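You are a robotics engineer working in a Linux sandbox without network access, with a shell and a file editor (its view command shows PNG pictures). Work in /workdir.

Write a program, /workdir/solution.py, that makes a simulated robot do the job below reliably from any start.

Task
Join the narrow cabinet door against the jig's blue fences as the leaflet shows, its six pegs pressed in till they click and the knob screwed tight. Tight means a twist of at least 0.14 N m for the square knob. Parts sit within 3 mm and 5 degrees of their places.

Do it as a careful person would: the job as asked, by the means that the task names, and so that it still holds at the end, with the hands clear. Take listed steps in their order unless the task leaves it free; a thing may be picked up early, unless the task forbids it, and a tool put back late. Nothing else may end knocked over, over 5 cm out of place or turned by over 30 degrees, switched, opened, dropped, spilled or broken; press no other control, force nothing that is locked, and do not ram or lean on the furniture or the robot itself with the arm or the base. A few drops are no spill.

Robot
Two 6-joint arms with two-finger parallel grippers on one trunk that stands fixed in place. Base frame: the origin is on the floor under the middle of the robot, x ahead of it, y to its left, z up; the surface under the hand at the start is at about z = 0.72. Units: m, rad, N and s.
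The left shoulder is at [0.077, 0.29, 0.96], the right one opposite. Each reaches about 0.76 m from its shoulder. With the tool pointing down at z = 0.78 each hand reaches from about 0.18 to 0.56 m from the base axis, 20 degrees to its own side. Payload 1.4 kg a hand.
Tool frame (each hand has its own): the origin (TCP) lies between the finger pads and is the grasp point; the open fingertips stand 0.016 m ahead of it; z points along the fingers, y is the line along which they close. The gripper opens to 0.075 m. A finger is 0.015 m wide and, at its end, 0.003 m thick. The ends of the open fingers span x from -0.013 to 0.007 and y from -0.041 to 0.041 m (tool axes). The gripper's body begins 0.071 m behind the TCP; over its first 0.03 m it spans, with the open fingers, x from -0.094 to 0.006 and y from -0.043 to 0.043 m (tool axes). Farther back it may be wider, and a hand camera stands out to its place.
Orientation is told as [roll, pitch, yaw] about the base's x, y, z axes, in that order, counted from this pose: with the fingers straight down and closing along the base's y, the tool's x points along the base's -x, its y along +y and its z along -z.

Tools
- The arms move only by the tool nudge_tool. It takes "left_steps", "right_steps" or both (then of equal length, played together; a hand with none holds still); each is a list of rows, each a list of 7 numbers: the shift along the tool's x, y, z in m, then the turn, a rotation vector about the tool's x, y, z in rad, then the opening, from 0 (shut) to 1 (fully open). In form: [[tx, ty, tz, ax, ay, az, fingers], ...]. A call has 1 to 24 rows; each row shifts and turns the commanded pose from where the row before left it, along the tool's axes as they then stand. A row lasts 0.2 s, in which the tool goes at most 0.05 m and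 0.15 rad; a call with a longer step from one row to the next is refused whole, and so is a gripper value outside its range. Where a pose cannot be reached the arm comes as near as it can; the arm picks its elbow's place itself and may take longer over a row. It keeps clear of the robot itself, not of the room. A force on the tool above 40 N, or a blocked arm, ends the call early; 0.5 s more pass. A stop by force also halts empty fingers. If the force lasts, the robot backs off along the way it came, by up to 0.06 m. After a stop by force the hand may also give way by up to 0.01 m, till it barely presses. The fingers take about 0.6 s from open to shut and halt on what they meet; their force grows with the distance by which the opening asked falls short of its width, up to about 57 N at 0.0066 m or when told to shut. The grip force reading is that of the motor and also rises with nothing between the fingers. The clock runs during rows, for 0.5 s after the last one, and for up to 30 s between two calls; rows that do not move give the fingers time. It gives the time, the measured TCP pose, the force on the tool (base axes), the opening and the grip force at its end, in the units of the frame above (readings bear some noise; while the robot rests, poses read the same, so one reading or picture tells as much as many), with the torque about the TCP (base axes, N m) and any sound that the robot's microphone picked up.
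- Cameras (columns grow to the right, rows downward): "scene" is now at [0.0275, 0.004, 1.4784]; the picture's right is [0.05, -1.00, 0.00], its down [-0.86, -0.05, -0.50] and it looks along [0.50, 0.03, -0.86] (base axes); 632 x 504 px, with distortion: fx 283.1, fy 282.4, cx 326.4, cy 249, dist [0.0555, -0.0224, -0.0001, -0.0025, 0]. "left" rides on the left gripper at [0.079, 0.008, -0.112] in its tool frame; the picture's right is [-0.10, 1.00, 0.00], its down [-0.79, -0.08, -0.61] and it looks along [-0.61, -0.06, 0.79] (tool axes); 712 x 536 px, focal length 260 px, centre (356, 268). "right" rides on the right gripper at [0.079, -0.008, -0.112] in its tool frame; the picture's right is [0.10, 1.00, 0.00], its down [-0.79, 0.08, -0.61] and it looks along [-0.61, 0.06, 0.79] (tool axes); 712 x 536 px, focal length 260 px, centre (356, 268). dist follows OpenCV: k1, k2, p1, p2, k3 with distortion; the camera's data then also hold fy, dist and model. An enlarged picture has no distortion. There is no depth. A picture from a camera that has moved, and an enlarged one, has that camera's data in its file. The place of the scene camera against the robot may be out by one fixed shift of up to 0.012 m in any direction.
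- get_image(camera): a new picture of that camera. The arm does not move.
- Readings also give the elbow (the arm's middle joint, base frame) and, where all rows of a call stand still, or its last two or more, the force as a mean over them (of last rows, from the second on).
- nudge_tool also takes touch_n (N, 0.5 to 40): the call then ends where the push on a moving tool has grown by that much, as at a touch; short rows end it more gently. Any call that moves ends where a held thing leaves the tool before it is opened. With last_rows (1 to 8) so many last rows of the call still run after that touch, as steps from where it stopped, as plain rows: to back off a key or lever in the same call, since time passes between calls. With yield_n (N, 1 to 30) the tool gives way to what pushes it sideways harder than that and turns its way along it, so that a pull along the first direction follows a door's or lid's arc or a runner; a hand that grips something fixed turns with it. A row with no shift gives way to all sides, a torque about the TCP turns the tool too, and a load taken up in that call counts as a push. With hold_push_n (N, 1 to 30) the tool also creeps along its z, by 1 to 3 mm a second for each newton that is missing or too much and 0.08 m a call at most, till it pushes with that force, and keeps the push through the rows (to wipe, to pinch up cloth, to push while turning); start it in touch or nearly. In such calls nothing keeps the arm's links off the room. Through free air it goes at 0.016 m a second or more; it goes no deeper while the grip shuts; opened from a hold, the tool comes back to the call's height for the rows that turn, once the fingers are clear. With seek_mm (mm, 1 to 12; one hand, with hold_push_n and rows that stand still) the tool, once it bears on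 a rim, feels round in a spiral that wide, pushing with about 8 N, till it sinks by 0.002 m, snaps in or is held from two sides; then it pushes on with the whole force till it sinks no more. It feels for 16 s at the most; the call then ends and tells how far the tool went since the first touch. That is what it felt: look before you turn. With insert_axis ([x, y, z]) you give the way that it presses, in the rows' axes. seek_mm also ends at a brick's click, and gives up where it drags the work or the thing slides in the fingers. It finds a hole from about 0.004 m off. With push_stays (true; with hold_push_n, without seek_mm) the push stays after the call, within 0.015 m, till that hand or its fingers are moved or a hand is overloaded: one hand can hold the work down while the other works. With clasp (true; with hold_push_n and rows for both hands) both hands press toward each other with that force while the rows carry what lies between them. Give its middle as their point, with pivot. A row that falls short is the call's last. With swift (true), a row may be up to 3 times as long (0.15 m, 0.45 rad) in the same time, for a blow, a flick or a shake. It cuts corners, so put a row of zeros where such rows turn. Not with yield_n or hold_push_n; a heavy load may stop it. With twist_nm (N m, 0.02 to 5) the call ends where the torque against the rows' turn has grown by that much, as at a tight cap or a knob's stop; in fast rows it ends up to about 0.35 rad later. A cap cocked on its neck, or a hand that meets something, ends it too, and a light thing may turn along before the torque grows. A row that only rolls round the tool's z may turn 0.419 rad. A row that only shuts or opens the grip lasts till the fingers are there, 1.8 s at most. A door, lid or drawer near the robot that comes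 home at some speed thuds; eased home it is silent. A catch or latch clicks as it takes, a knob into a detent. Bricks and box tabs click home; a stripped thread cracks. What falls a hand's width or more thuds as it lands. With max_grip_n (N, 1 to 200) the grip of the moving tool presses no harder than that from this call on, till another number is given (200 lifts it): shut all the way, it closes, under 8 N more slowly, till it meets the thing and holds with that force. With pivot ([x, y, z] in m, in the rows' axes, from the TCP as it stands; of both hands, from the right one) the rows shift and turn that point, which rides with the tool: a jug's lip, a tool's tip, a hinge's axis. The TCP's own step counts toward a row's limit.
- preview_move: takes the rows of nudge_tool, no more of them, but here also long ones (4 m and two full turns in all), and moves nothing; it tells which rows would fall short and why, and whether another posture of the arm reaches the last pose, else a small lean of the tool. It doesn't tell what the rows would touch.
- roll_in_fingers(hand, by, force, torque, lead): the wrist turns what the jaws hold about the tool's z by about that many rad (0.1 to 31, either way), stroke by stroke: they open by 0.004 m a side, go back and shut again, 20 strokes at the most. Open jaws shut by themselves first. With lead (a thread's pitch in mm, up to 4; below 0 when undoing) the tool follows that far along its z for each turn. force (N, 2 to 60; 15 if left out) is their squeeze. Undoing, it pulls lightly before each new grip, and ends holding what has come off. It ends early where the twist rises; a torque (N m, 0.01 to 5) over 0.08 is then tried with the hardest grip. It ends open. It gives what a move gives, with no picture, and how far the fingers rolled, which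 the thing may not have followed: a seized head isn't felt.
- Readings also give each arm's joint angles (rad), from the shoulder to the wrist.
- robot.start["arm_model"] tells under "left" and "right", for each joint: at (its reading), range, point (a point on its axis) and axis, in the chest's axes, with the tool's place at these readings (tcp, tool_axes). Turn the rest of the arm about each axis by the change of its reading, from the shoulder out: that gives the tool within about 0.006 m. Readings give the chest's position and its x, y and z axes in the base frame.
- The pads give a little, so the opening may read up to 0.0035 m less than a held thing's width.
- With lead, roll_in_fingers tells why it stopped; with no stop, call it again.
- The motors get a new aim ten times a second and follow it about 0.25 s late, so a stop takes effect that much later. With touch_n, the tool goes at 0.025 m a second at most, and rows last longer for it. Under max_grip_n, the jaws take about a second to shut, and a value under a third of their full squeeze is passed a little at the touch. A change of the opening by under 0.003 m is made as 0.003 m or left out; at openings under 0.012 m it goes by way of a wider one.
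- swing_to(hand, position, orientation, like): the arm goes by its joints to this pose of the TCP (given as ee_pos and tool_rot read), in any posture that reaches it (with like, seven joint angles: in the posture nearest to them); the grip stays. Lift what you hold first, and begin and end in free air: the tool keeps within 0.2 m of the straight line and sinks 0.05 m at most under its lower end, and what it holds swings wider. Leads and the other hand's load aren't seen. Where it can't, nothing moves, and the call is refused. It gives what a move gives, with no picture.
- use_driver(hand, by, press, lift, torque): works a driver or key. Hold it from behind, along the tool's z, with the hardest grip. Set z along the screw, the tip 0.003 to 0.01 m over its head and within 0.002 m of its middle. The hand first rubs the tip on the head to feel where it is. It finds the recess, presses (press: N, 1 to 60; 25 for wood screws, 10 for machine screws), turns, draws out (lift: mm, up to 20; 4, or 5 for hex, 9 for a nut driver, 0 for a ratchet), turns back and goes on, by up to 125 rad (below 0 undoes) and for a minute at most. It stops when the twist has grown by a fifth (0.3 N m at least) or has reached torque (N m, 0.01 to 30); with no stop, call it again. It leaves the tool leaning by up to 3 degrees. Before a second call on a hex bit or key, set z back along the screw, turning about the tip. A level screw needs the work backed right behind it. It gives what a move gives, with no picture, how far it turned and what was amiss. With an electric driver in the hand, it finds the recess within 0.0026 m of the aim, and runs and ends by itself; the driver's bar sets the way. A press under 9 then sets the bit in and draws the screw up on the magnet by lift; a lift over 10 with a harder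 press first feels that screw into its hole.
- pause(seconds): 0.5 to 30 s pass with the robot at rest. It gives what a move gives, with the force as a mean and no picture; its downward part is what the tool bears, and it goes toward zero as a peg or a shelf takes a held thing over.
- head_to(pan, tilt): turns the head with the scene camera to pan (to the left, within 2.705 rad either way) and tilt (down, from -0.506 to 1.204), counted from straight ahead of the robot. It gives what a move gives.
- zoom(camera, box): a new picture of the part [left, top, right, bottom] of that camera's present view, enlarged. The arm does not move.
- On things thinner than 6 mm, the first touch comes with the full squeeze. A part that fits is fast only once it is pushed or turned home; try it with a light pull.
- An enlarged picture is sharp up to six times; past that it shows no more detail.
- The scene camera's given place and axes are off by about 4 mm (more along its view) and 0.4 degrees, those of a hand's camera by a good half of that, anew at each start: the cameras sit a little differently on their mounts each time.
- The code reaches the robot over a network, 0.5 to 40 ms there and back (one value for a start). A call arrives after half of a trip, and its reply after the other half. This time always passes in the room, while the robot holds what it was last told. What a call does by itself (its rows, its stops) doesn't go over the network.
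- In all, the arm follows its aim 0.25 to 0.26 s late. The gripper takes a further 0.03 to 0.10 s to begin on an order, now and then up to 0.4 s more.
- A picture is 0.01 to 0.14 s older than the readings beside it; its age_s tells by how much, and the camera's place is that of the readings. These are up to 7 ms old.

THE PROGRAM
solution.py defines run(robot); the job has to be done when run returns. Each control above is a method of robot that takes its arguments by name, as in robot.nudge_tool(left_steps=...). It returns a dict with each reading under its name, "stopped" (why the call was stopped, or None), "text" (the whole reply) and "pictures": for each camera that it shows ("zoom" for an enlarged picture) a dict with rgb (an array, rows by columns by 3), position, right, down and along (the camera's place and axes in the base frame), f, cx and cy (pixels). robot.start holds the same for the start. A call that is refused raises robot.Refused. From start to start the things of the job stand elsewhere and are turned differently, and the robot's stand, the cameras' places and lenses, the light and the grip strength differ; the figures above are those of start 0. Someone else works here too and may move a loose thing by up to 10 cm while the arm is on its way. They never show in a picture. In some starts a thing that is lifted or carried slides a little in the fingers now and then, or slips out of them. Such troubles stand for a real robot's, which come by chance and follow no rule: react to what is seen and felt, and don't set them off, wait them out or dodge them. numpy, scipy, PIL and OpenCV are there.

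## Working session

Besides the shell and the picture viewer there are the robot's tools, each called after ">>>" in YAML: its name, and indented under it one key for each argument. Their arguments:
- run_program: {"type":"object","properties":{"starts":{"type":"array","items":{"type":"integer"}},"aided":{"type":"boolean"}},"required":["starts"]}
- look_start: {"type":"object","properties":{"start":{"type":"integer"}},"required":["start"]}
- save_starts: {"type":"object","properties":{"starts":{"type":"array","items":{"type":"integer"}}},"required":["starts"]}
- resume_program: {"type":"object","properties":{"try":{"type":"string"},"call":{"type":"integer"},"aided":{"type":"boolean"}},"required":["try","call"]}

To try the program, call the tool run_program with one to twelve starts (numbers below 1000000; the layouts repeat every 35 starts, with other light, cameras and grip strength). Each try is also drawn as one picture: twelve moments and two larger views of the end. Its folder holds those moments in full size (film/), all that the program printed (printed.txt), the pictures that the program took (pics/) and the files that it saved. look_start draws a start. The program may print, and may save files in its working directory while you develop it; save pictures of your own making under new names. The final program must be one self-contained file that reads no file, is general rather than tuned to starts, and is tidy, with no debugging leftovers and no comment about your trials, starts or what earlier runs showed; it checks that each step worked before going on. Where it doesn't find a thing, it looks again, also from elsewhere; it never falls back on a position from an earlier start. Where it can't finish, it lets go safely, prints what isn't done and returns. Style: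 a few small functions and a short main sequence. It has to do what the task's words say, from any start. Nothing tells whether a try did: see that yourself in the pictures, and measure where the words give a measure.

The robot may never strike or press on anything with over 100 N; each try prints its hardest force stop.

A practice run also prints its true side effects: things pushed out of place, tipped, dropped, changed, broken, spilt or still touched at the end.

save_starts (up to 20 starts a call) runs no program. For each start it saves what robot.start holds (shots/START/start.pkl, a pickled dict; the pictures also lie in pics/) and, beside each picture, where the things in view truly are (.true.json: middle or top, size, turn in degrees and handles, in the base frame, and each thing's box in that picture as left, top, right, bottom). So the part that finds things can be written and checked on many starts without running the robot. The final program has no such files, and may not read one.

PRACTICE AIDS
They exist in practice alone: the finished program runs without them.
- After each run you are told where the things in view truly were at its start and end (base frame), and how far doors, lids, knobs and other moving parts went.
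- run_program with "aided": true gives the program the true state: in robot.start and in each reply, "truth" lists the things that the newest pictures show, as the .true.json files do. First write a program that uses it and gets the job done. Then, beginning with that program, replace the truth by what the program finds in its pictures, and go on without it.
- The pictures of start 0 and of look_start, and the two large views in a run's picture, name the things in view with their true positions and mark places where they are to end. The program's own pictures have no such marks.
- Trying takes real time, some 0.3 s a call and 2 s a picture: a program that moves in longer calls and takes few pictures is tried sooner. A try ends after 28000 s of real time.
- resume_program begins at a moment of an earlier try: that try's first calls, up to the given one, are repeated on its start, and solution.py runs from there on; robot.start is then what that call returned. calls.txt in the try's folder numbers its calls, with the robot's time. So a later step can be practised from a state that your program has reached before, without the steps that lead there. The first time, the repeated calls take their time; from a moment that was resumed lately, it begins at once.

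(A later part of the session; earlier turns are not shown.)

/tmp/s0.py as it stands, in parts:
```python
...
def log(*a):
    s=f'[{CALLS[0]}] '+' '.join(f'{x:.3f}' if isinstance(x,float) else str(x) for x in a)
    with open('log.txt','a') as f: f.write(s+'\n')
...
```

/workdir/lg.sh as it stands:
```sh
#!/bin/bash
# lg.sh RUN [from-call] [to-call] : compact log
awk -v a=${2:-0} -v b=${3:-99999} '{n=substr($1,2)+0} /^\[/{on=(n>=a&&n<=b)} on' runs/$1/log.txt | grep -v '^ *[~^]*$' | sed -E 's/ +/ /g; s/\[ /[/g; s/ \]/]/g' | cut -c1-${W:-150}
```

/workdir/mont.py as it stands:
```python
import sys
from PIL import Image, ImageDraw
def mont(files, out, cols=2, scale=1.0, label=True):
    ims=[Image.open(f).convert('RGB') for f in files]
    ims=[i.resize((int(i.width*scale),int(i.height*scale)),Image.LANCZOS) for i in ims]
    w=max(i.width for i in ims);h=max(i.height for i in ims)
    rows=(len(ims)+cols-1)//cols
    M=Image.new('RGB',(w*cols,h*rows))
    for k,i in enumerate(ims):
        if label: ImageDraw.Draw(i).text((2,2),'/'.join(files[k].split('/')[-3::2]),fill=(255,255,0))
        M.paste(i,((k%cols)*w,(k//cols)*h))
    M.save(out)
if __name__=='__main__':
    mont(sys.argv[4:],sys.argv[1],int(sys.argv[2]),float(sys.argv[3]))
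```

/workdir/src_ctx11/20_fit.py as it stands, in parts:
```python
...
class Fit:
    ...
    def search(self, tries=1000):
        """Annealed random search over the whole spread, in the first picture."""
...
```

```bash
cd /workdir && cat > t_stat.py <<'E'
import re,glob,sys
for f in sorted(glob.glob('runs/04[4-9]_*/log.txt')+glob.glob('runs/05*/log.txt')):
    L=open(f).read().split('\n'); plan=None
    for i,l in enumerate(L):
        m=re.match(r'\[(\d+)\] plan peg (\w+) ([\d.]+) ([\d.]+)',l)
        if m: plan=m
        if ' grasp ' in l and ' peg ' in l and plan:
            nxt=next((x for x in L[i+1:i+6] if ' hold ' in x or 'TROUBLE' in x),'')
            if float(plan[4])>float(sys.argv[1]) or 'TROUBLE' in nxt: print(f[5:-8],plan[1],plan[2][0],plan[4],re.sub(' +',' ',l[l.index('peg')+4:l.index('miss')]),re.sub(' +',' ',nxt[nxt.index(']')+2:] if nxt else '')[:60])
            plan=None
E
python t_stat.py 9
```

```text
044_start13 160 r 10.635 [ 0.64 -0.22 0.73] tilt 40  o35 hold peg 0.75 w12.4 [ 0. -0.1 0. 0. 0.2 -0. ]
044_start6 87 r 30.866 [ 0.49 -0.13 0.73] tilt 20  o29 hold peg 0.48 w14.3 [-0.4 0.4 -0.3 -0. 0.2 -0. ]
045_start10 52 r 25.133 [ 0.71 -0.21 0.73] tilt 54  o17 hold peg 0.84 w14.3 [ 1.2 0.1 0.7 -0.1 0.5 -0.1]
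045_start18 175 r 20.812 [ 0.69 -0.09 0.73] tilt 45  TROUBLE lose < check_hold < pick < fetch < run Trouble('the 
045_start6 64 r 15.765 [ 0.5 -0.14 0.73] tilt 30  o21 hold peg 0.84 w21.3 [0.1 0.2 0. 0.2 0.1 0.9]
045_start6 114 r 19.000 [ 0.56 -0.14 0.73] tilt 20  o30 hold peg 0.91 w12.6 [ -2.6 0.2 1. -3.3 -1.2 -14.4]
046_start105 779 r 3.145 [ 0.61 -0.08 0.73] tilt 45  TROUBLE lose < check_hold < pick < fetch < fit_in < set_peg 
046_start105 819 r 21.082 [ 0.57 -0.09 0.73] tilt 40  o140 hold peg 0.95 w14.5 [ -3.5 -0.9 -2.3 -8.2 -0.5 -13.4]
046_start105 1365 r 4.197 [ 0.65 -0.18 0.73] tilt 45  TROUBLE lose < check_hold < pick < fetch < fit_in < set_peg 
046_start108 1470 r 19.720 [ 0.45 -0.15 0.73] tilt 0  o206 hold peg 0.92 w21.4 [-0.3 -0.1 -0.2 -0. -0.1 0.1]
046_start109 1234 r 21.189 [ 0.57 -0.08 0.73] tilt 40  o175 hold peg 0.99 w14.1 [-1.1 0.3 -0.7 0.1 0.2 0.1]
046_start111 1293 r 19.459 [ 0.55 -0.14 0.73] tilt 10  o173 hold peg 0.72 w12.7 [-0.7 -0.2 -0.4 -0.1 0.9 -0.1]
046_start111 1671 r 23.283 [ 0.49 -0.13 0.73] tilt 30  TROUBLE close_on < pick < fetch < fit_in < set_peg < go_on <
046_start111 1701 r 25.395 [ 0.49 -0.13 0.73] tilt 30  o228 hold peg 0.44 w14.3 [ 0.2 0.1 0.1 -0.1 0.2 0. ]
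046_start112 881 r 15.002 [ 0.63 -0.32 0.73] tilt 30  o130 hold peg 0.97 w21.4 [ 0.3 -0. 0.2 -0.2 -0.1 0.2]
046_start112 1029 r 15.045 [ 0.64 -0.41 0.73] tilt 40  o148 hold peg 0.95 w21.4 [-0.6 -0. -0.4 -0.2 0.1 0.2]
046_start112 1072 r 15.047 [ 0.65 -0.41 0.73] tilt 40  o154 hold peg 0.77 w21.8 [-0.1 0.6 -0.1 -3.1 2.2 0.9]
046_start112 1111 r 15.048 [ 0.65 -0.41 0.73] tilt 40  o160 hold peg 0.90 w21.4 [-1. 0.2 -0.6 -0.3 0.1 0.1]
046_start112 1151 r 15.049 [ 0.65 -0.41 0.73] tilt 40  o166 hold peg 0.60 w21.8 [-0.4 1.4 -0.2 -0.1 0.1 0.5]
046_start113 1265 r 15.052 [ 0.66 -0.14 0.73] tilt 40  o178 hold peg 0.84 w21.6 [-0.1 -0. -0. -0. -0.1 0.5]
046_start114 807 r 20.995 [ 0.52 -0.23 0.73] tilt 30  o126 hold peg 0.72 w14.4 [-0.4 0.4 -0.3 0.1 -0.8 -0.2]
046_start114 848 r 20.972 [ 0.52 -0.23 0.73] tilt 20  o132 hold peg 0.73 w14.2 [-0.9 0.4 -0.6 -0. -0. -0.1]
046_start114 1100 r 21.644 [ 0.73 -0.31 0.73] tilt 54  o159 hold peg 0.96 w14.0 [ 2. 0.6 1.2 -0. -0.2 0. ]
046_start114 1388 r 21.965 [ 0.58 -0.32 0.73] tilt 20  o198 hold peg 0.33 w14.2 [ 1. -0.5 0.6 -0. 0.1 -0.2]
047_start117 1249 r 15.054 [ 0.62 -0.14 0.73] tilt 40  o178 hold peg 0.84 w21.4 [ 0.1 -0.1 0.1 -0.1 0. 0.1]
047_start118 937 r 16.551 [ 0.65 -0.42 0.73] tilt 45  o144 hold peg 0.83 w21.3 [-0.4 0.1 -0.2 0.2 -0. 0.4]
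047_start119 1251 r 18.963 [ 0.45 -0.03 0.73] tilt 20  o180 hold peg 0.87 w12.4 [ -2.3 -0.2 -1. -3.3 -1.4 -14.5]
047_start119 1299 r 18.947 [ 0.45 -0.03 0.73] tilt 20  o186 hold peg 0.92 w12.5 [ -0.7 -0.5 -1.2 -2.6 -0.1 -11.8]
047_start119 1334 r 18.819 [ 0.44 -0.03 0.73] tilt 20  o192 hold peg 0.84 w12.5 [ -1.2 -0.5 -1.5 -2.3 -2.4 -11.4]
047_start119 1382 r 18.970 [ 0.44 -0.03 0.73] tilt 20  o198 hold peg 0.88 w12.5 [-1. -0.7 -1.2 -1.9 -1.7 -9.9]
047_start119 1425 r 18.971 [ 0.45 -0.03 0.73] tilt 30  o204 hold peg 0.91 w12.7 [-0.4 -0.4 -0.4 -3.3 -1.3 -9.6]
047_start119 1616 r 27.754 [ 0.53 -0.09 0.73] tilt 10  o227 hold peg 0.89 w21.6 [-2.6 5. 2. -1.1 1.6 -5.7]
047_start120 1639 l 1.070 [0.53 0.08 0.76] tilt 38  TROUBLE lose < check_hold < pick < fetch < fit_in < set_peg 
047_start120 1685 l 0.751 [0.53 0.09 0.76] tilt 45  TROUBLE lose < check_hold < pick < fetch < fit_in < set_peg 
047_start120 1712 l 0.409 [0.53 0.08 0.76] tilt 42  TROUBLE lose < check_hold < pick < fetch < fit_in < set_peg 
047_start120 1739 l 2.314 [0.53 0.08 0.76] tilt 58  TROUBLE lose < check_hold < pick < fetch < fit_in < set_peg 
047_start120 1778 l 1.399 [0.53 0.08 0.76] tilt 25  TROUBLE lose < check_hold < pick < fetch < fit_in < set_peg 
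047_start120 1812 l 0.871 [0.53 0.08 0.76] tilt 46  TROUBLE lose < check_hold < pick < fetch < fit_in < set_peg 
047_start120 1849 l 2.516 [0.53 0.08 0.76] tilt 47  TROUBLE lose < check_hold < pick < fetch < fit_in < set_peg 
047_start120 1894 l 5.984 [0.53 0.09 0.76] tilt 44  TROUBLE lose < check_hold < pick < fetch < fit_in < set_peg 
047_start120 1926 l 1.862 [0.53 0.08 0.76] tilt 53  TROUBLE lose < check_hold < pick < fetch < fit_in < set_peg 
047_start120 1969 l 4.056 [0.53 0.08 0.76] tilt 54  TROUBLE lose < check_hold < pick < fetch < fit_in < set_peg 
047_start123 1623 r 13.011 [ 0.68 -0.05 0.72] tilt 45  o224 hold peg 0.80 w12.6 [ 0.1 -0. 0. 0. 0.4 0. ]
047_start124 1279 r 15.058 [ 0.62 -0.04 0.73] tilt 40  o180 hold peg 0.90 w21.3 [-0.9 -0.3 -0.6 -0. -0. -0.2]
047_start124 1328 r 15.055 [ 0.62 -0.04 0.73] tilt 40  o186 hold peg 0.87 w21.3 [-1.5 -0.3 -0.9 -0.1 -0. 0.2]
047_start125 1323 r 15.083 [ 0.69 -0.21 0.73] tilt 40  o181 hold peg 0.91 w21.5 [-0.6 0.1 -0.4 -0.1 -0. 0.2]
047_start126 1502 r 14.987 [ 0.59 -0.16 0.73] tilt 30  o202 hold peg 0.98 w21.5 [ 0.2 0. 0.1 -0.5 0. 0.4]
047_start126 1542 r 14.995 [ 0.59 -0.16 0.73] tilt 30  o208 hold peg 0.94 w21.7 [-0.2 0.4 0.1 -0.3 0.7 4.7]
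047_start127 1412 r 17.281 [ 0.71 -0.35 0.73] tilt 45  TROUBLE lose < check_hold < pick < fetch < fit_in < set_peg 
047_start128 1191 r 15.851 [ 0.49 -0.15 0.73] tilt 30  o160 hold peg 0.96 w21.3 [-0.3 0.2 -0.2 -0.2 0.2 -0.3]
047_start128 1354 r 22.384 [ 0.68 -0.17 0.73] tilt 45  TROUBLE lose < check_hold < pick < fetch < fit_in < set_peg 
```

```bash
cd /workdir && ls runs/047_start120/o2{04,05,10,12,13,17,18}*; python - <<'E'
import cv2,numpy as np
d='runs/047_start120/'
a=[cv2.imread(d+f) for f in ('o205_look.jpg','o213_look.jpg','o218_look.jpg')]
cv2.imwrite('tmp/m.png',np.vstack([cv2.resize(i,(1424,536)) for i in a]))
E
W=150 ./lg.sh 047_start120 1639 1665
```

```text
runs/047_start120/o204_peg.jpg
runs/047_start120/o205_look.jpg
runs/047_start120/o210_peg.jpg
runs/047_start120/o212_peg.jpg
runs/047_start120/o213_look.jpg
runs/047_start120/o217_peg.jpg
runs/047_start120/o218_look.jpg
[1639] o202 inspect stile 0.52 0.85 [-0. -0.1 -0.]
[1639] offset door -7.242 [-0.83 -0.32] -0.271
[1639] plan peg left 2.307 1.070
[1641] o203 look left 0.75 arm [0. 0.4 0.2 0.1 0.1 -0.1]
[1641] o204 peg 0.77 [-2.4 -1.3 -0.5 -0.3 2. -12.4]
[1643] press [2.4 -0.6 -4.5] flex [0. 0. 0.] [-0.1 0.7 0.6] 
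[1644] press [2. -1.5 -3.5] flex [0. 0. 0.] [-0.3 0.7 0.1] 
[1645] press [2.4 -1.8 -0.8] flex [0. 0. 0.] [-2.1 1.1 -0.8] 
[1646] press [1. -1.3 -1.8] flex [0. 0. 0.] [-1.4 0.6 0.3] 
[1647] press [1. -1.1 -0.5] flex [0. 0. 0.] [-1.4 1. 0.4] 
[1648] press [-1.5 0.3 -0.5] flex [0.2 -0.1 0.2] [-2. 0.9 1.5] 
[1649] press [-1.4 0.3 -0.3] flex [0. 0. 0.] [-1.5 1.3 0.6] 
[1650] press [-1.1 0.3 -0.1] flex [0. 0. 0.] [-0.7 -0.4 -0.1] 
[1652] o205 look left 0.79 arm [0.4 0.1 0.1 -0. 0. 0.] peg 0.72 [-1.8 1.2 -0.5]
[1652] press [-3.2 1.6 -8.2] flex [0. 0. 0.] [-0.7 -0.4 -0.1] 
[1653] press [-3. 1.5 -8.] flex [0. 0. 0.] [-0.2 -0.4 0.4] 
[1654] press [-3. 1.6 -8.1] flex [0. 0. 0.] [0.7 -0.2 -0.7] 
[1655] press [-2.8 1.5 -8.] flex [0. 0. 0.] [1.4 -0.7 -1.] 
[1656] press [-0.3 0.3 -5.9] flex [0. 0. 0.] [2. -1.5 -0.3] 
[1657] press [-0.2 0.3 -5.9] flex [0. 0. 0.] [1. 0. -1.4] 
[1658] press [-0.2 0.2 -5.7] flex [0. 0. 0.] [0.6 -0.1 -0.4] 
[1659] press [0. 0.2 -5.4] flex [0. 0. 0.] [-0.5 0.1 -0.2] 
[1660] press [-0.1 0.1 -5.] flex [0. 0. 0.] [-0.2 0.3 1.] 
[1661] press [-0.3 0.4 -1.2] flex [0. 0. 0.] [-1.3 0.1 0.8] 
[1662] press [-0.1 0.1 -0.6] flex [0. 0. 0.] [-0.8 0.3 -0.1] 
[1662] grasp left peg [0.53 0.08 0.76] tilt 38 miss [0.1 -0.1 0.6 0.5 1.1 0.6] [-0.8 0.3 -0.1]
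[1664] TROUBLE lose < check_hold < pick < fetch < fit_in < set_peg < go_on < attempt Trouble('the peg has slipped out of the fingers')
```

View /workdir/tmp/m.png

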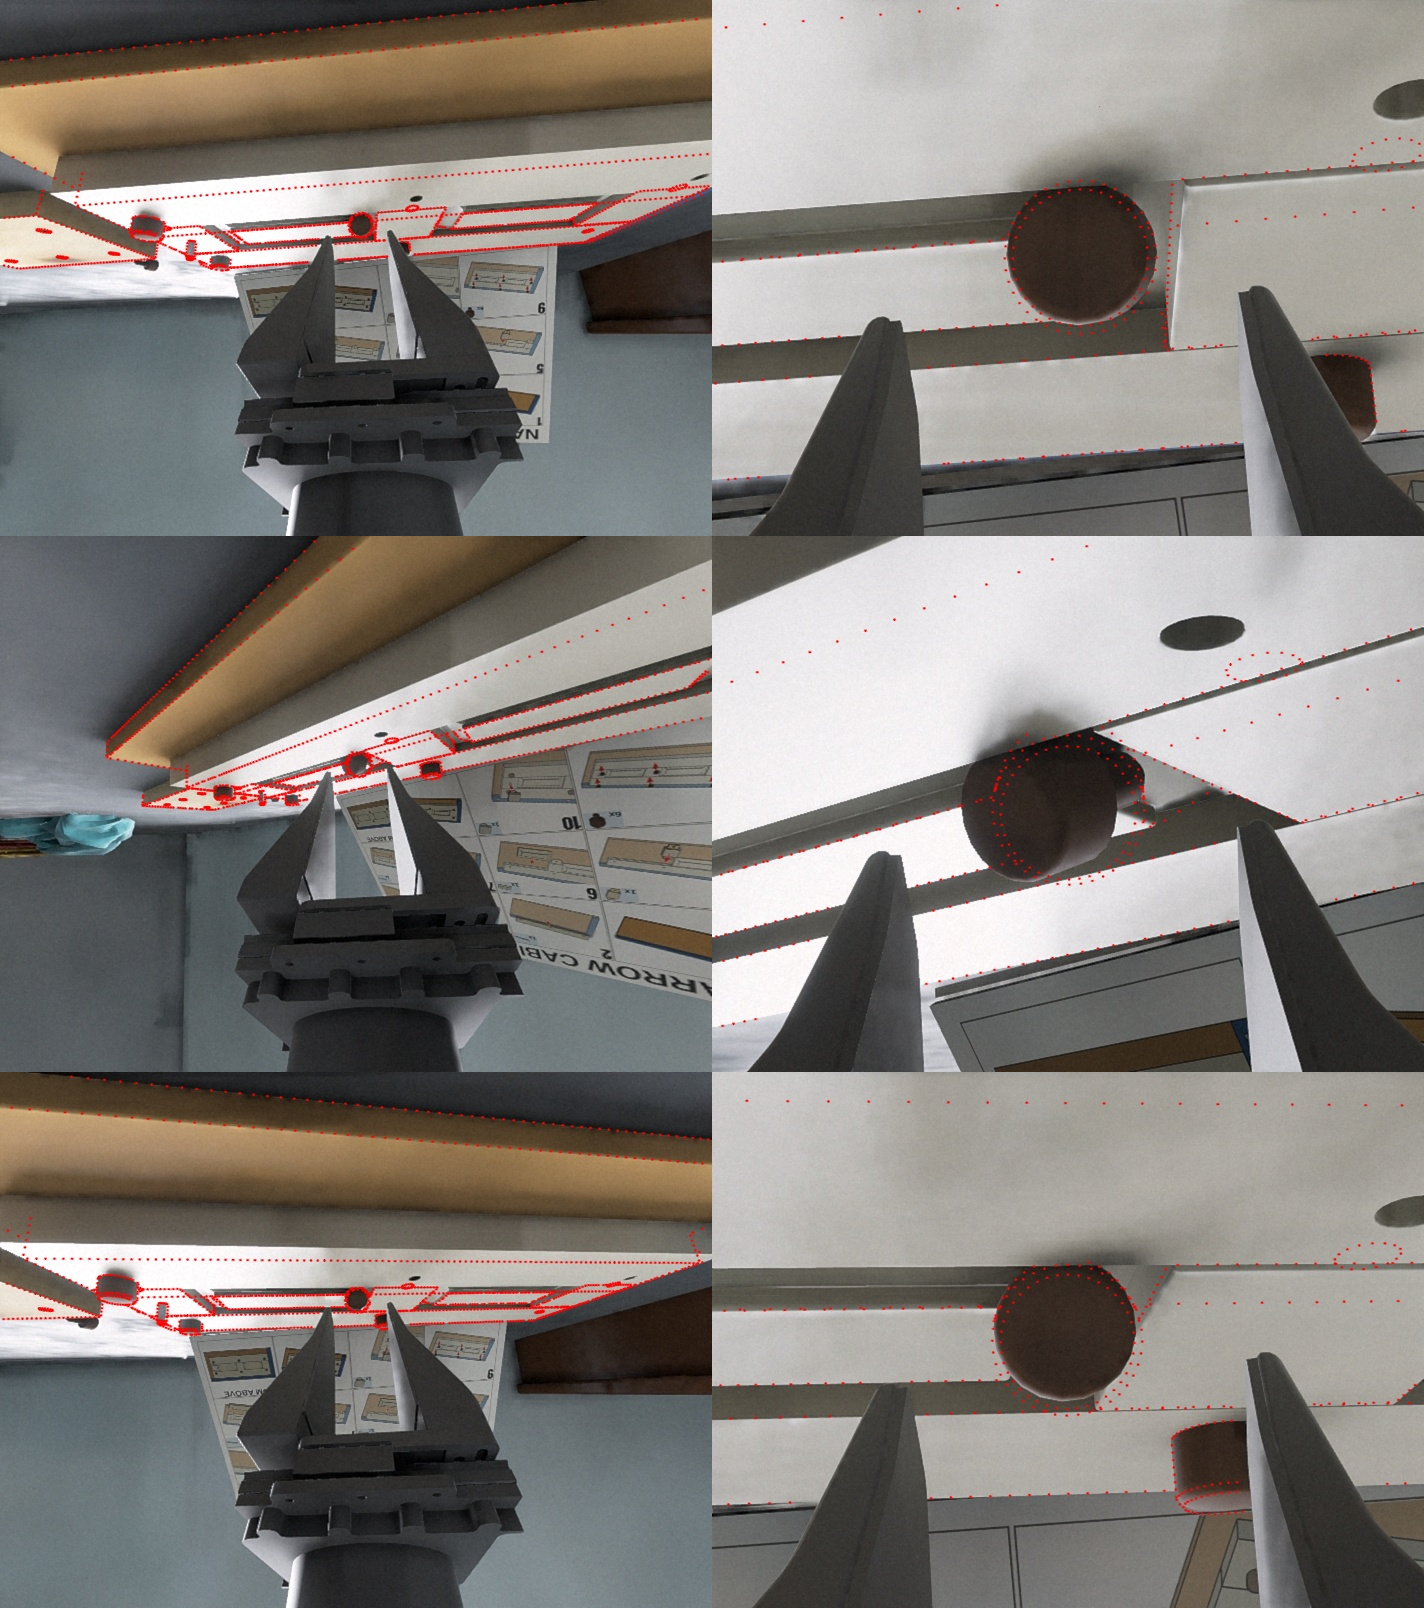

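```bash
cd /workdir && W=140 ./lg.sh 047_start124 1640 2000 | grep -v "press \[" | grep -v "look.*arm \[[^]]*\]$" | grep -v "inspect\|grasp" | head -70
```

```text
[1665] depth knob 29 0.002 [0.2 -0.38 7.03] [1.2 -1.3 4.5]
[1674] o214 look right 0.73 arm [-0.5 -0. -0.8 0.3 0.1 0.] knob 0.63 [-2.3 1.6 -0.5]
[1683] turned right False 180 z 3.878 [2.74 0.39 0.] False
[1689] o215 look right 0.76 arm [0.7 -0.7 0.1 0.3 -0.1 -0.1] knob 0.67 [-0.8 2.1 0.7]
[1698] turned right False 180 z -0.206 [1.11 0.64 0.] False
[1704] o216 look right 0.62 arm [0.6 -0.6 -1.2 0.3 -0.1 -0.1] knob 0.20 [-1.1 -0.5 5.1]
[1704] TROUBLE knob_height < stroke < screw_knob < go_on < attempt Trouble('the knob is not on its stud')
[1712] fallen knob [(1.38, 0.72, 0), (1.35, 0.69, 0), (1.35, 0.71, 0)]
[1712] o217 found, missing [] [('knob', 0.72, 0)]
[1713] offset door 8.452 [-3.39 -0.54] -1.399
[1715] o219 look right 0.82 arm [-0.1 -0.3 -0.2 -0. 0.1 0.] stile 0.90 [-0.2 -0.2 0.]
[1720] beside right 22 [-5.98 -0.43 0.3]
[1722] shift [12.7 0.9 0.] err [-6.4 -1. 0.7] dq [-16. 21. -38.] q3 1.64 [-5.9 -2.4 6.9]
[1722] pushed [-0.4 -1. 0.7 -0.1 1.6 -0.6] [-5.9 -2.4 6.9]
[1726] offset door 1.431 [-2.01 -0.91] -0.102
[1728] o221 look left 0.75 arm [-0.4 -1.3 0.2 -0. 0.1 -0.1] stile 0.91 [-0. -0.8 0.1]
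[1731] beside left 22 [-4.63 0.13 0.54]
[1733] shift [14.6 -0.7 2.1] err [-9.3 0.9 -1.8] dq [-18. 17. -40.] q3 1.70 [-5.9 0.1 2.3]
[1733] pushed [-1.3 0.9 -1.8 -0.4 1.6 0.6] [-5.9 0.1 2.3]
[1737] offset door 0.305 [-1.9 -0.9] -0.032
[1740] o223 look right 0.76 arm [-1. 0.8 0.5 0. 0.1 0.1] stile 0.84 [-0.3 0.3 -0.1]
[1746] beside right 22 [-0.05 -5.26 -0.9]
[1748] shift [1.6 16.8 1.5] err [-0.5 -8.4 -0.] dq [30. 12. -28.] q3 1.22 [-2.5 -3.7 1.2]
[1748] pushed [-0.5 3.6 -0. -1.7 -0.4 1.2] [-2.5 -3.7 1.2]
[1752] offset door 0.464 [-0.12 -0.89] -0.031
[1756] o225 look right 0.78 arm [-0.7 0.6 -0.8 0.2 0.1 0.1] knob 0.78 [-0.3 0.7 1.6]
[1764] turned right False 180 z 1.972 [0.86 0.66 0.] False
[1770] o226 look right 0.61 arm [0.4 -0.4 -0.8 0.2 -0.1 -0.1] knob 0.44 [-5.2 0.2 0.5]
[1770] TROUBLE knob_height < stroke < screw_knob < go_on < attempt Trouble('the knob is not on its stud')
[1778] fallen knob [(1.42, 0.71, 1), (1.42, 0.71, 1), (1.4, 0.71, 1)]
[1778] o227 found, missing [] [('knob', 0.71, 1)]
[1779] offset door 6.742 [-2.69 -0.48] -1.147
[1781] o229 look right 0.78 arm [-0.1 -0.7 -0.1 -0.1 0. 0.] stile 0.87 [-0.2 -0.1 -0.]
[1787] beside right 22 [-5.46 -0.57 0.43]
[1789] shift [11.7 -0.1 -0.4] err [-5.8 -1.3 0.9] dq [-16. 20. -34.] q3 1.65 [-4.7 -2.1 6.]
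[1789] pushed [0.2 -1.3 0.9 0.1 1. -0.6] [-4.7 -2.1 6.]
[1793] offset door 0.490 [-1.9 -1.02] -0.008
[1796] o231 look right 0.79 arm [-1. 0.9 0.6 0. 0.1 0.] stile 0.87 [-0.4 0.3 -0.]
[1799] beside right 22 [0.32 -5.43 0.63]
[1801] shift [-1.2 13.3 -0.6] err [1.6 -6.2 1.6] dq [25. 10. -16.] q3 1.23 [-0.7 -3.4 2.3]
[1801] pushed [1.6 3.8 1.6 -1.1 -1. 0.9] [-0.7 -3.4 2.3]
[1805] offset door 0.693 [-0.1 -1.01] -0.038
[1809] o233 look right 0.75 arm [-0.5 0.5 -0.7 0.2 0.1 -0.] knob 0.67 [0.6 1.5 2.1]
[1814] TROUBLE move < stroke < screw_knob < go_on < attempt Trouble('the way is out of reach')
[1825] offset door 0.697 [-0.12 -0.1] 0.010
[1833] fallen knob [(1.78, 0.91, 4), (1.77, 0.91, 4), (1.77, 0.92, 4)]
[1833] o236 found, missing [] [('knob', 0.91, 4)]
[1833] plan knob left 0.513 0.258
[1839] o237 look left 0.81 arm [0.3 0. 0.4 -0.1 -0.1 0.1] knob 0.74 [0.5 1. -0.]
[1852] o238 hold knob 0.95 w29.1 [-2.1 -0.4 1.2 0.3 -1.2 -0.8]
[1854] o239 look left 0.31 arm [0.2 0. -0.3 0.1 -0. -0.] knob rail 0.13 [0.7 0.1 0.3]
[1855] o240 hold knob 0.92 w29.4 [-0.3 -0.1 0.2 0.6 -0.6 0.1]
[1862] o241 look left 0.38 arm [-0.5 -1.2 -1.5 -0.3 0. -0.] knob rail 0.27 [1.3 -1.1 0.2]
[1862] TROUBLE bring_over < fit_in < set_knob < screw_knob < go_on < attempt Trouble('the knob rail is not where it was')
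[1864] o242 hold knob 0.95 w29.1 [-0.3 -0. 0.4 -0.1 -0.7 -0.4]
[1874] put left knob [0.5 -0.08 0.75] miss [1.9 -0.6 -3.2 -0.7 0.9 -0.1] [-5.3 1.2 4.6]
[1884] fallen knob [(1.45, 0.74, 1), (1.41, 0.76, 1), (1.4, 0.76, 1)]
[1884] o244 found, missing [] [('knob', 0.74, 1)]
[1885] offset door 2.760 [-0.26 -0.28] 0.361
[1887] o246 look left 0.75 arm [0. -0.4 -0.1 -0.1 0. -0.1] stile 0.88 [-0.1 -0.2 0.2]
[1901] beside left 22 [-3.98 -0.8 -0.27]
[1903] shift [12. -0.4 0.5] err [-6.9 0.4 -0.] dq [-11. 19. -36.] q3 1.98 [-4.7 0.8 4.2]
[1903] pushed [-0.9 0.4 -0. -0.1 1. 0.4] [-4.7 0.8 4.2]
[1907] offset door 0.504 [-0.46 -0.32] -0.072
[1911] o248 look right 0.77 arm [-0.8 -0.2 -0.8 0.2 0. -0.1] knob 0.78 [-0.5 0.7 -0.7]
[1927] turned right False 180 z 1.528 [0.99 0.2 0.] False
[1933] o249 look right 0.72 arm [0.4 -0.6 -0.9 0.3 -0.1 -0.] knob 0.68 [0.2 -0.6 0.5]
[1951] turned right False 180 z 4.060 [2.64 0.88 0.] False
[1957] o250 look right 0.75 arm [0.7 -0.5 -0.3 0.2 -0.1 -0.1] knob 0.75 [1.2 -0.1 0.1]
[1970] turned right False 180 z 1.655 [1.44 1.5 0.] False
```

```bash
cd /workdir && W=140 ./lg.sh 047_start126 1090 1330 | grep -v "press \[" | grep -v "look.*arm \[[^]]*\]$" | grep -v "inspect" | head -40; echo; W=140 ./lg.sh 047_start127 25 75 | head -40
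```

```text
[1093] o159 look left 0.86 arm [-0.1 0.4 0.2 -0. 0. 0.1] peg 0.68 [0.2 0.5 0.]
[1093] proud 4.434 0.176
[1115] o160 look left 0.85 arm [-1. 0.1 0.4 0.2 -0.1 -0.1] peg 0.74 [-0. 0.2 0.]
[1129] grasp left peg [0.54 0.26 0.76] tilt 20 miss [-0.1 -0.2 -0.8 0.3 0.9 -0.3] [-1.8 0.4 1.3]
[1160] clicked False [-1.2 0.2 31.8]
[1166] o161 look left 0.87 arm [0.3 -0.4 -0.2 -0. 0.1 0.] peg 0.76 [0.3 0.5 0.]
[1166] proud 3.605 0.125
[1181] o162 look left 0.87 arm [-0.8 0.3 0.3 0.1 -0.1 -0.] peg 0.78 [-0.4 -0.2 0.]
[1191] grasp left peg [0.54 0.26 0.76] tilt 20 miss [-0.5 -0.1 -0.2 0.3 1.1 -0.4] [-0.9 0.4 0.8]
[1219] clicked False [-0.8 0.7 32.5]
[1225] o163 look left 0.88 arm [0.3 0.2 -0. 0. 0.1 0.1] peg 0.78 [0.3 0.7 0.]
[1225] proud 2.820 0.071
[1232] o164 look left 0.88 arm [-0.1 0. 0.1 -0. -0. -0.] peg 0.74 [-0.5 0. 0.]
[1242] grasp left peg [0.54 0.26 0.76] tilt 20 miss [0.6 -0.2 0.1 0.1 0.9 -0.2] [-2.1 0.2 0.1]
[1250] > heard: snap
[1250] clicked True [0.3 -0.5 13.]
[1256] o165 look left 0.88 arm [0.1 -0. -0.1 -0. 0.1 0.1] peg 0.80 [0.1 0.4 0.]
[1256] proud 1.807 0.107
[1267] o166 look left 0.87 arm [-0.4 0.4 0. -0. -0. 0.] peg 0.75 [-0.5 -0.1 0.]
[1275] grasp left peg [0.54 0.26 0.76] tilt 20 miss [-0.3 0.1 0.3 0.2 1. 0.1] [0.3 0. 0.3]
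[1301] clicked False [-1.5 1.3 32.8]
[1304] TROUBLE set_peg < go_on < attempt Trouble('the peg does not go home')
[1312] o167 found, missing [] [('knob', 0.79, 0)]
[1313] offset door 1.275 [-0.88 -0.23] 0.185
[1315] o169 look left 0.86 arm [0.1 -0.5 -0.4 -0. -0.1 0.1] stile 0.90 [0.1 -0.2 0.1]
[1321] beside left 22 [-5.74 0.84 0.27]
[1323] shift [11.7 -1.3 1.7] err [-7.9 2.3 -1.5] dq [-5. 15. -34.] q3 2.11 [-2.6 0.9 4.1]
[1323] pushed [-1.9 2.3 -1.5 0.3 1.3 0.3] [-2.6 0.9 4.1]
[1327] offset door 0.355 [-0.78 -0.32] 0.031

[26] o7 look right 0.88 arm [1. -2.6 -0.1 -0.2 -0.1 -0.1]
[28] o8 look right 0.80 arm [-0.1 0.4 -0.5 -0. -0.1 -0.]
[30] o9 look right 0.89 arm [1.2 0.2 0.6 0.2 -0. -0.]
[30] plan stile left 2.025 0.844
[35] o10 look left 0.84 arm [-0.4 -1.6 0.2 0. -0.1 0.] stile 0.98 [0.1 -0.8 0.]
[37] press [-4.3 1.8 -13.] flex [2. -3.1 3.5] [-2.1 -0.1 11.3] 
[37] grasp left stile [0.41 -0.03 0.72] tilt 54 miss [2.3 1.3 9.5 0.6 0.7 1.4] [-2.1 -0.1 11.3]
[37] TROUBLE close_on < pick < fetch < join < go_on < attempt Trouble("the fingers don't get round the stile")
[45] fallen stile [(2.05, 0.99, 0), (2.05, 0.99, 0), (2.05, 0.99, 0)]
[45] o11 found, missing [] [('panel', 0.8, 0), ('knob rail', 0.82, 0), ('knob', 0.65, 0)]
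[45] plan stile left 2.044 0.844
[47] o12 look left 0.82 arm [-0.3 -0.5 -0.1 0.1 -0. -0.] stile 0.97 [0. -1. 0.]
[49] > stopped in row 4 (left hand): the force on the tool changed by as much as was asked; the commanded pose now lies on the row's line, a
[50] TROUBLE lower < close_on < pick < fetch < join < go_on < attempt Trouble('the hand met something on its way down')
[58] fallen stile [(2.05, 1.0, 0), (2.05, 0.99, 0), (1.95, 0.91, 2)]
[58] o13 found, missing [] [('panel', 0.8, 0), ('knob rail', 0.82, 0), ('knob', 0.65, 0)]
[58] plan stile left 4.018 1.327
[60] o14 look left 0.74 arm [-0.4 -0.7 -0.2 0. -0. -0.2] stile 0.13 [-0.3 -0.9 0.2]
[60] TROUBLE find_again < pick < fetch < join < go_on < attempt Trouble('the stile is not where it was')
[68] plan stile right 7.190 2.257
[71] o15 look right 0.96 arm [1. 0.1 -1. 0.1 -0.4 0.1] stile 1.00 [0.6 0.1 -0.]
[73] press [-3.5 6.1 -6.3] flex [0. 0. 0.] [-0.8 -0.9 1.] 
[74] press [-2.3 1.2 -3.6] flex [0. 0. 0.] [-0.4 -1.2 0.3] 
[75] press [-0.6 0.6 -3.5] flex [0. 0. 0.] [0.9 -0.4 0.6] 
```

```bash
cd /workdir && for d in runs/046_* runs/047_*; do if grep -q turned $d/log.txt; then echo -n "${d#runs/}: "; grep "turned\|depth knob\|TROUBLE.*knob" $d/log.txt | sed -E 's/.*depth knob ([-0-9]+) ([-0-9.]+) \[.* ([-0-9.]+) *\] .*/D\1(\3)/; s/.*turned (.)[a-z]+ (.)[a-z]+ ([-0-9]+) z ([-0-9]+\.[0-9])[0-9]* .* (.)[a-z]+$/\1\3@\4\5/; s/.*TROUBLE.*/T/; s/F$//' | tr '\n' ' '; echo; fi; done; python mont.py tmp/m.png 2 0.7 runs/047_start124/o214_look.jpg runs/047_start124/o215_look.jpg runs/047_start124/o216_look.jpg runs/047_start124/o233_look.jpg runs/047_start127/o10_look.jpg 2>/dev/null || ls runs/047_start127/o010*
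```

```text
046_start107: D39(6.52) r179@3.3 r180@0.9 r180@0.5 r180@2.6 r179@0.3 r179@-0.8 r179@1.5 r134@0.3 r179@-0.5 r179@-1.0 r180@-1.5 r180@-2.9 r36@-2.0T r19@-2.0 r1@-0.6T 
046_start108: D43(6.57) r180@2.1 r180@1.2 r180@-0.5 r180@1.3 r180@-0.5 r180@-0.5 r180@0.7 r180@-1.0 r180@-2.0 r180@-2.7 r180@-1.7 r177@-3.4T r14@-2.0T 
046_start109: D29(6.73) r104@3.1 r89@3.9 r89@4.1 r89@4.3 r89@3.4 r89@3.3 r89@3.0 r104@2.3 r89@2.2 r89@2.2 r89@2.0 r89@1.8 r89@1.5 r90@3.0 r89@1.6 r89@1.0 r89@0.8 r89@1.0 r89@1.0 r89@0.6 r89@0.2 r89@0.1 r89@-0.4 r63@-0.6T r19@-1.0 r1@1.1T 
046_start110: D29(0.79) D29(8.21) T r180@2.6 r180@0.8 r179@0.1 r179@-0.2 r179@0.5 r179@-0.0 r179@-2.2 r134@0.5 r179@-1.3 r179@-1.8 r179@-1.9 r179@-1.4 T r46@-1.2T r15@-2.3T 
046_start111: T D43(7.09) r105@3.5 r90@3.4 r90@3.6 r89@3.2 r90@3.1 r90@2.8 r90@2.5 r90@2.3 r90@1.7 r89@2.0 r104@1.7 r90@3.8 r89@1.6 r89@1.3 r90@1.0 r90@0.9 r90@0.8 r90@0.4 r90@0.2 r90@0.1 r90@-0.3 r90@-0.7 r90@-0.0 r57@-0.6T r18@-2.0T 
046_start113: D36(5.96) r135@3.0 r180@2.6 r180@2.5 r-180@1.9 r-180@1.1 r-180@2.0 r180@0.6 r180@-0.1 r180@-0.0 r-180@-0.3 r180@-1.2 r180@-1.2 r36@-1.0T r18@-2.1 r1@-2.5T 
046_start114: D48(6.96) r180@1.4 r150@3.0 r180@3.0 r180@1.9 r-180@1.5 r165@1.4 r180@0.8 r180@0.1 r-180@1.0 r-180@-1.5 r-180@-1.7 r-180@-3.4 r32@-1.2T r18@-2.7 r1@-3.6T 
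047_start117: D28(6.22) r180@1.6 r180@3.5 r180@3.6 r179@2.8 r179@0.7 r179@1.7 r180@0.3 r179@0.8 r180@-1.1 r179@0.0 r179@-1.0 r177@-2.9T r14@-1.0T 
047_start119: D28(6.79) l180@4.5 l180@3.1 l180@2.8 l-180@2.5 l180@2.2 l-180@1.7 l-180@1.2 l-180@0.9 l-180@0.5 l-180@0.1 l-180@-0.2 l167@-0.8T l13@-1.1T 
047_start123: D53(5.61) r89@3.8 r103@4.0 r89@3.5 r89@2.9 r90@3.3 r89@2.5 r90@4.2 r89@2.4 r89@1.9 r90@1.9 r90@1.6 r89@1.1 r89@1.2 r90@1.0 r89@0.7 r90@0.6 r88@-0.0 r90@0.5 r90@-0.2 r90@-0.4 r90@-0.3 r90@-0.8 r90@-1.0 r65@-1.2T r17@-1.2T 
047_start124: D29(-0.15) D29(7.03) r180@3.8 r180@-0.2 T r180@1.9 T T T r180@1.5 r180@4.0 r180@1.6 T r180@-0.0 r180@1.2 r180@0.1 r135@1.4 r180@0.3 r-180@1.6 r41@-1.2T r18@-1.4 r1@-2.6T 
047_start125: D52(6.13) r105@3.7 r90@3.7 r89@3.6 r89@3.1 r89@3.1 r90@2.8 r89@2.4 r90@2.2 r90@2.0 r90@1.8 r89@1.5 r89@1.3 r89@1.0 r89@0.9 r89@0.5 r89@-0.0 r89@-0.4 r89@0.2 r89@-0.2 r90@0.0 r90@0.9 r90@-0.1 r90@-0.8 r72@-0.8T r17@-1.3T 
047_start126: D28(8.44) r134@4.5 r165@3.2 r180@3.1 r180@3.0 r180@2.4 r180@2.1 r180@1.9 r180@1.2 r180@1.3 r180@0.4 r180@-0.1 r179@-0.9 r45@0.2T r18@-0.6 T r3@-0.1T r2@-0.7T 
047_start127: T D48(6.47) r105@4.0 r90@4.9 r89@3.9 r89@3.7 r89@3.4 r89@3.4 r89@4.0 r105@3.6 r74@2.5 r89@2.1 r89@-0.1 r105@1.7 r74@3.3 r89@1.7 r89@0.1 r89@0.8 r89@0.4 r89@1.9 r104@0.6 r89@-0.6 r89@-0.9 r89@-0.9 r89@-0.1 r65@-1.3T r12@-1.9T 
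runs/047_start127/o010_look.jpg
```

```bash
cd /workdir && python - <<'E'
import glob,re,numpy as np
after=[];other=[];un=[];F=[]
for f in glob.glob('runs/04[67]_*/log.txt'):
    L=[l for l in open(f).read().split('\n') if 'press [' not in l]
    for i,l in enumerate(L):
        if 'heard' in l and 'thud' not in l and not 'clicked True' in L[i+1]: other.append((f,l[:100],L[i+1][:80]))
        if 'clicked True' in l:
            n=next((x for x in L[i+1:i+8] if 'proud' in x or 'TROUBLE' in x),'')
            after.append(float(n.split()[2]) if 'proud' in n else 9)
        m=re.search(r'clicked False \[.* ([\d.]+) *\]',l)
        if m and float(m[1])>25:
            n=next((x for x in L[i+1:i+8] if 'proud' in x or 'TROUBLE' in x),''); un.append(round(float(n.split()[2]),1) if 'proud' in n else 9)
print(len(after),np.sort(after).round(1)); print(other); print(sorted(un))
E
grep -h "depth peg" runs/04[67]_*/log.txt | python -c "
import sys,re,numpy as np
for l in sys.stdin:
    v=[float(x) for x in re.findall(r'-?\d+\.?\d*(?:e-?\d+)?',l)]
    if np.hypot(v[3],v[4])>4 or v[5]<3: print(re.sub(' +',' ',l.strip()))
" | cut -c1-70 | paste - - 
```

```text
115 [-4.6 -1.3 -1.2 -1.1 -1.1 -1.1 -0.7 -0.7 -0.6 -0.6 -0.6 -0.5 -0.5 -0.5
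 -0.5 -0.4 -0.4 -0.4 -0.4 -0.4 -0.4 -0.4 -0.3 -0.3 -0.3 -0.3 -0.3 -0.3
 -0.3 -0.2 -0.2 -0.2 -0.2 -0.2 -0.2 -0.1 -0.1 -0.1 -0.1 -0.1 -0.1 -0.
 -0.  -0.   0.   0.   0.1  0.1  0.1  0.1  0.1  0.1  0.1  0.1  0.2  0.2
  0.2  0.2  0.2  0.2  0.2  0.2  0.3  0.3  0.3  0.3  0.3  0.4  0.4  0.4
  0.4  0.4  0.4  0.4  0.4  0.5  0.5  0.5  0.5  0.5  0.6  0.6  0.6  0.6
  0.7  0.7  0.7  0.7  0.7  0.7  0.8  0.8  0.8  0.8  0.8  0.8  0.9  0.9
  0.9  0.9  0.9  0.9  1.1  1.2  1.2  1.3  1.3  1.7  1.8  9.   9.   9.
  9.   9.   9. ]
[('runs/047_start126/log.txt', '[1645]    > heard: snap', '[1652] o218 look left 0.88 arm [ 0.4  0.3 -0.3 -0.  -0.  -0. ] peg 0.70 [-0. -1.')]
[-0.7, -0.7, -0.7, -0.1, 0.2, 0.4, 0.8, 1.0, 1.3, 1.3, 1.4, 1.4, 1.7, 1.8, 2.8, 3.6, 3.6, 9, 9]
[917] depth peg 61 0 [ 0.36 -0.79 2.84] [-0.2 -0.3 7.1]	[802] depth peg 60 0 [-1.55 0.34 2.31] [-0.5 1.1 7.2]
[954] depth peg 59 0 [-2.36 0.8 1.21] [-0.7 0.5 7.1]	[639] depth peg -40 0 [-1.78 -0.67 0.63] [-0.4 0.8 7.9]
[683] depth peg -39 0.002 [-3.71 -0.44 0.12] [0.1 2.7 7.8]	[722] depth peg -39 -0.002 [-0.74 -0.83 2.28] [1.5 2.2 7.7]
[752] depth peg -38 0 [-0.56 -1.71 1.86] [1.4 1.3 7.1]	[783] depth peg -39 0.004 [-7.52 0.77 0.38] [-1.4 2.4 8.5]
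[825] depth peg -38 -0.004 [ 2.87 -2.65 2.6 ] [-1.7 2.7 7.6]	[541] depth peg 18 0 [ 0.91 0.13 -0.72] [ 0.1 -0.7 8.1]
[550] depth peg -43 0 [ 0.45 -1.45 2.68] [ 1.5 -0.9 8.2]	[584] depth peg -43 0.002 [ 1.32 -3.99 2.87] [2.2 1.1 8.9]
[944] depth peg 56 0 [6.94 5.56 9.8 ] [3.6 4.4 7.5]	[1513] depth peg -44 0 [-0.94 1.49 2.15] [1.2 0.7 7.3]
[633] depth peg 41 0 [-2.14 -1. 2.88] [-2.2 -0.9 7.1]	[1013] depth peg -13 0 [23.88 2.33 7.41] [ 3.6 -2.7 7.4]
[1240] depth peg 61 0 [-3.28 1.35 -1.43] [ 0.9 -0.4 7.7]	[1269] depth peg 60 0.002 [ 0.36 1.91 -0.09] [ 1.6 -0.9 8.2]
[1293] depth peg 61 -0.002 [-4.56 0.67 -1.48] [-0.1 0.7 9. ]	[1322] depth peg 60 0 [-3.17 2.48 -1.12] [ 1. -0.6 7.6]
[1353] depth peg 60 0.004 [ 0.39 2.86 -0.95] [1. 0.1 7.2]	[1381] depth peg 60 -0.004 [-6.2 0.46 -0.84] [ 0.6 -0.2 7.4]
[1451] depth peg 61 0 [-3.22 0.99 -1.32] [0.4 0. 7.1]	[1491] depth peg 61 0.002 [-0.85 2.44 -0.9 ] [ 0.6 -0.6 7.7]
[1520] depth peg 61 -0.002 [-5.33 1.08 -1.42] [-0.2 -0.3 8.5]	[1550] depth peg 61 0 [-3.27 2.38 -1.32] [-0.4 0.9 8. ]
[1580] depth peg 60 0.004 [ 0.53 2.56 -1.5 ] [-0.6 0.3 8.3]	[1627] depth peg 61 -0.004 [-6.72 0.36 -1.01] [ 0.7 -1.3 8.1]
[727] depth peg 25 0 [60.49 39.53 7.26] [3.3 0.6 9.5]	[590] depth peg 18 0 [-0.29 -0.1 0.08] [-1.2 -0.7 11.1]
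[1000] depth peg 48 0 [22.18 27.26 9.33] [2.9 4.5 7.2]	[1199] depth peg 62 0 [-2.25 -0.53 -0. ] [ 1.8 -0.6 8.2]
[1230] depth peg 62 0.002 [-0.85 -0.71 -1.24] [1.5 0.8 7.2]	[551] depth peg 19 0 [-0.39 -0.13 0.8 ] [ 0.1 0.5 10.4]
[1134] depth peg -43 0 [1.4 2.07 2.83] [1.1 1.4 7.9]	[1164] depth peg -41 0.002 [-0.55 4.03 3.44] [-1.7 0. 7.2]
[1488] depth peg 47 0 [11.4 -0.7 7.58] [-0.3 0.2 2.9]	[768] depth peg -40 0 [-1.22 -0.83 1.14] [-1.1 2.9 7.9]
[807] depth peg -41 0.002 [-4.91 -0.45 -0.04] [-0.5 3.1 7.3]	[838] depth peg -40 -0.002 [-1.23 -0.78 -0.55] [1.3 2.1 8.4]
[868] depth peg -40 0 [-2.47 -0.11 1.63] [-0.8 2. 9.1]	[902] depth peg -38 0.004 [-3.99 -1.36 0.99] [0.1 2.2 7.3]
[935] depth peg -40 -0.004 [ 1.95 -1.46 1.89] [1.1 2.5 8.8]	[1228] depth peg 56 0 [11.22 -2.01 9.28] [ 6.9 -1. 7.4]
[1244] depth peg 61 0 [-2.69 0.37 -0.71] [ 1.2 -0.6 7.1]	[1277] depth peg 61 0.002 [-1.31 -1. -0.38] [0. 0.3 7.8]
[1315] depth peg 58 -0.002 [ 7.84 -1.44 9.07] [ 6.5 -3.4 7.1]	[861] depth peg 62 0 [-2.6 1.01 -0.79] [-1.4 0.8 7.4]
```

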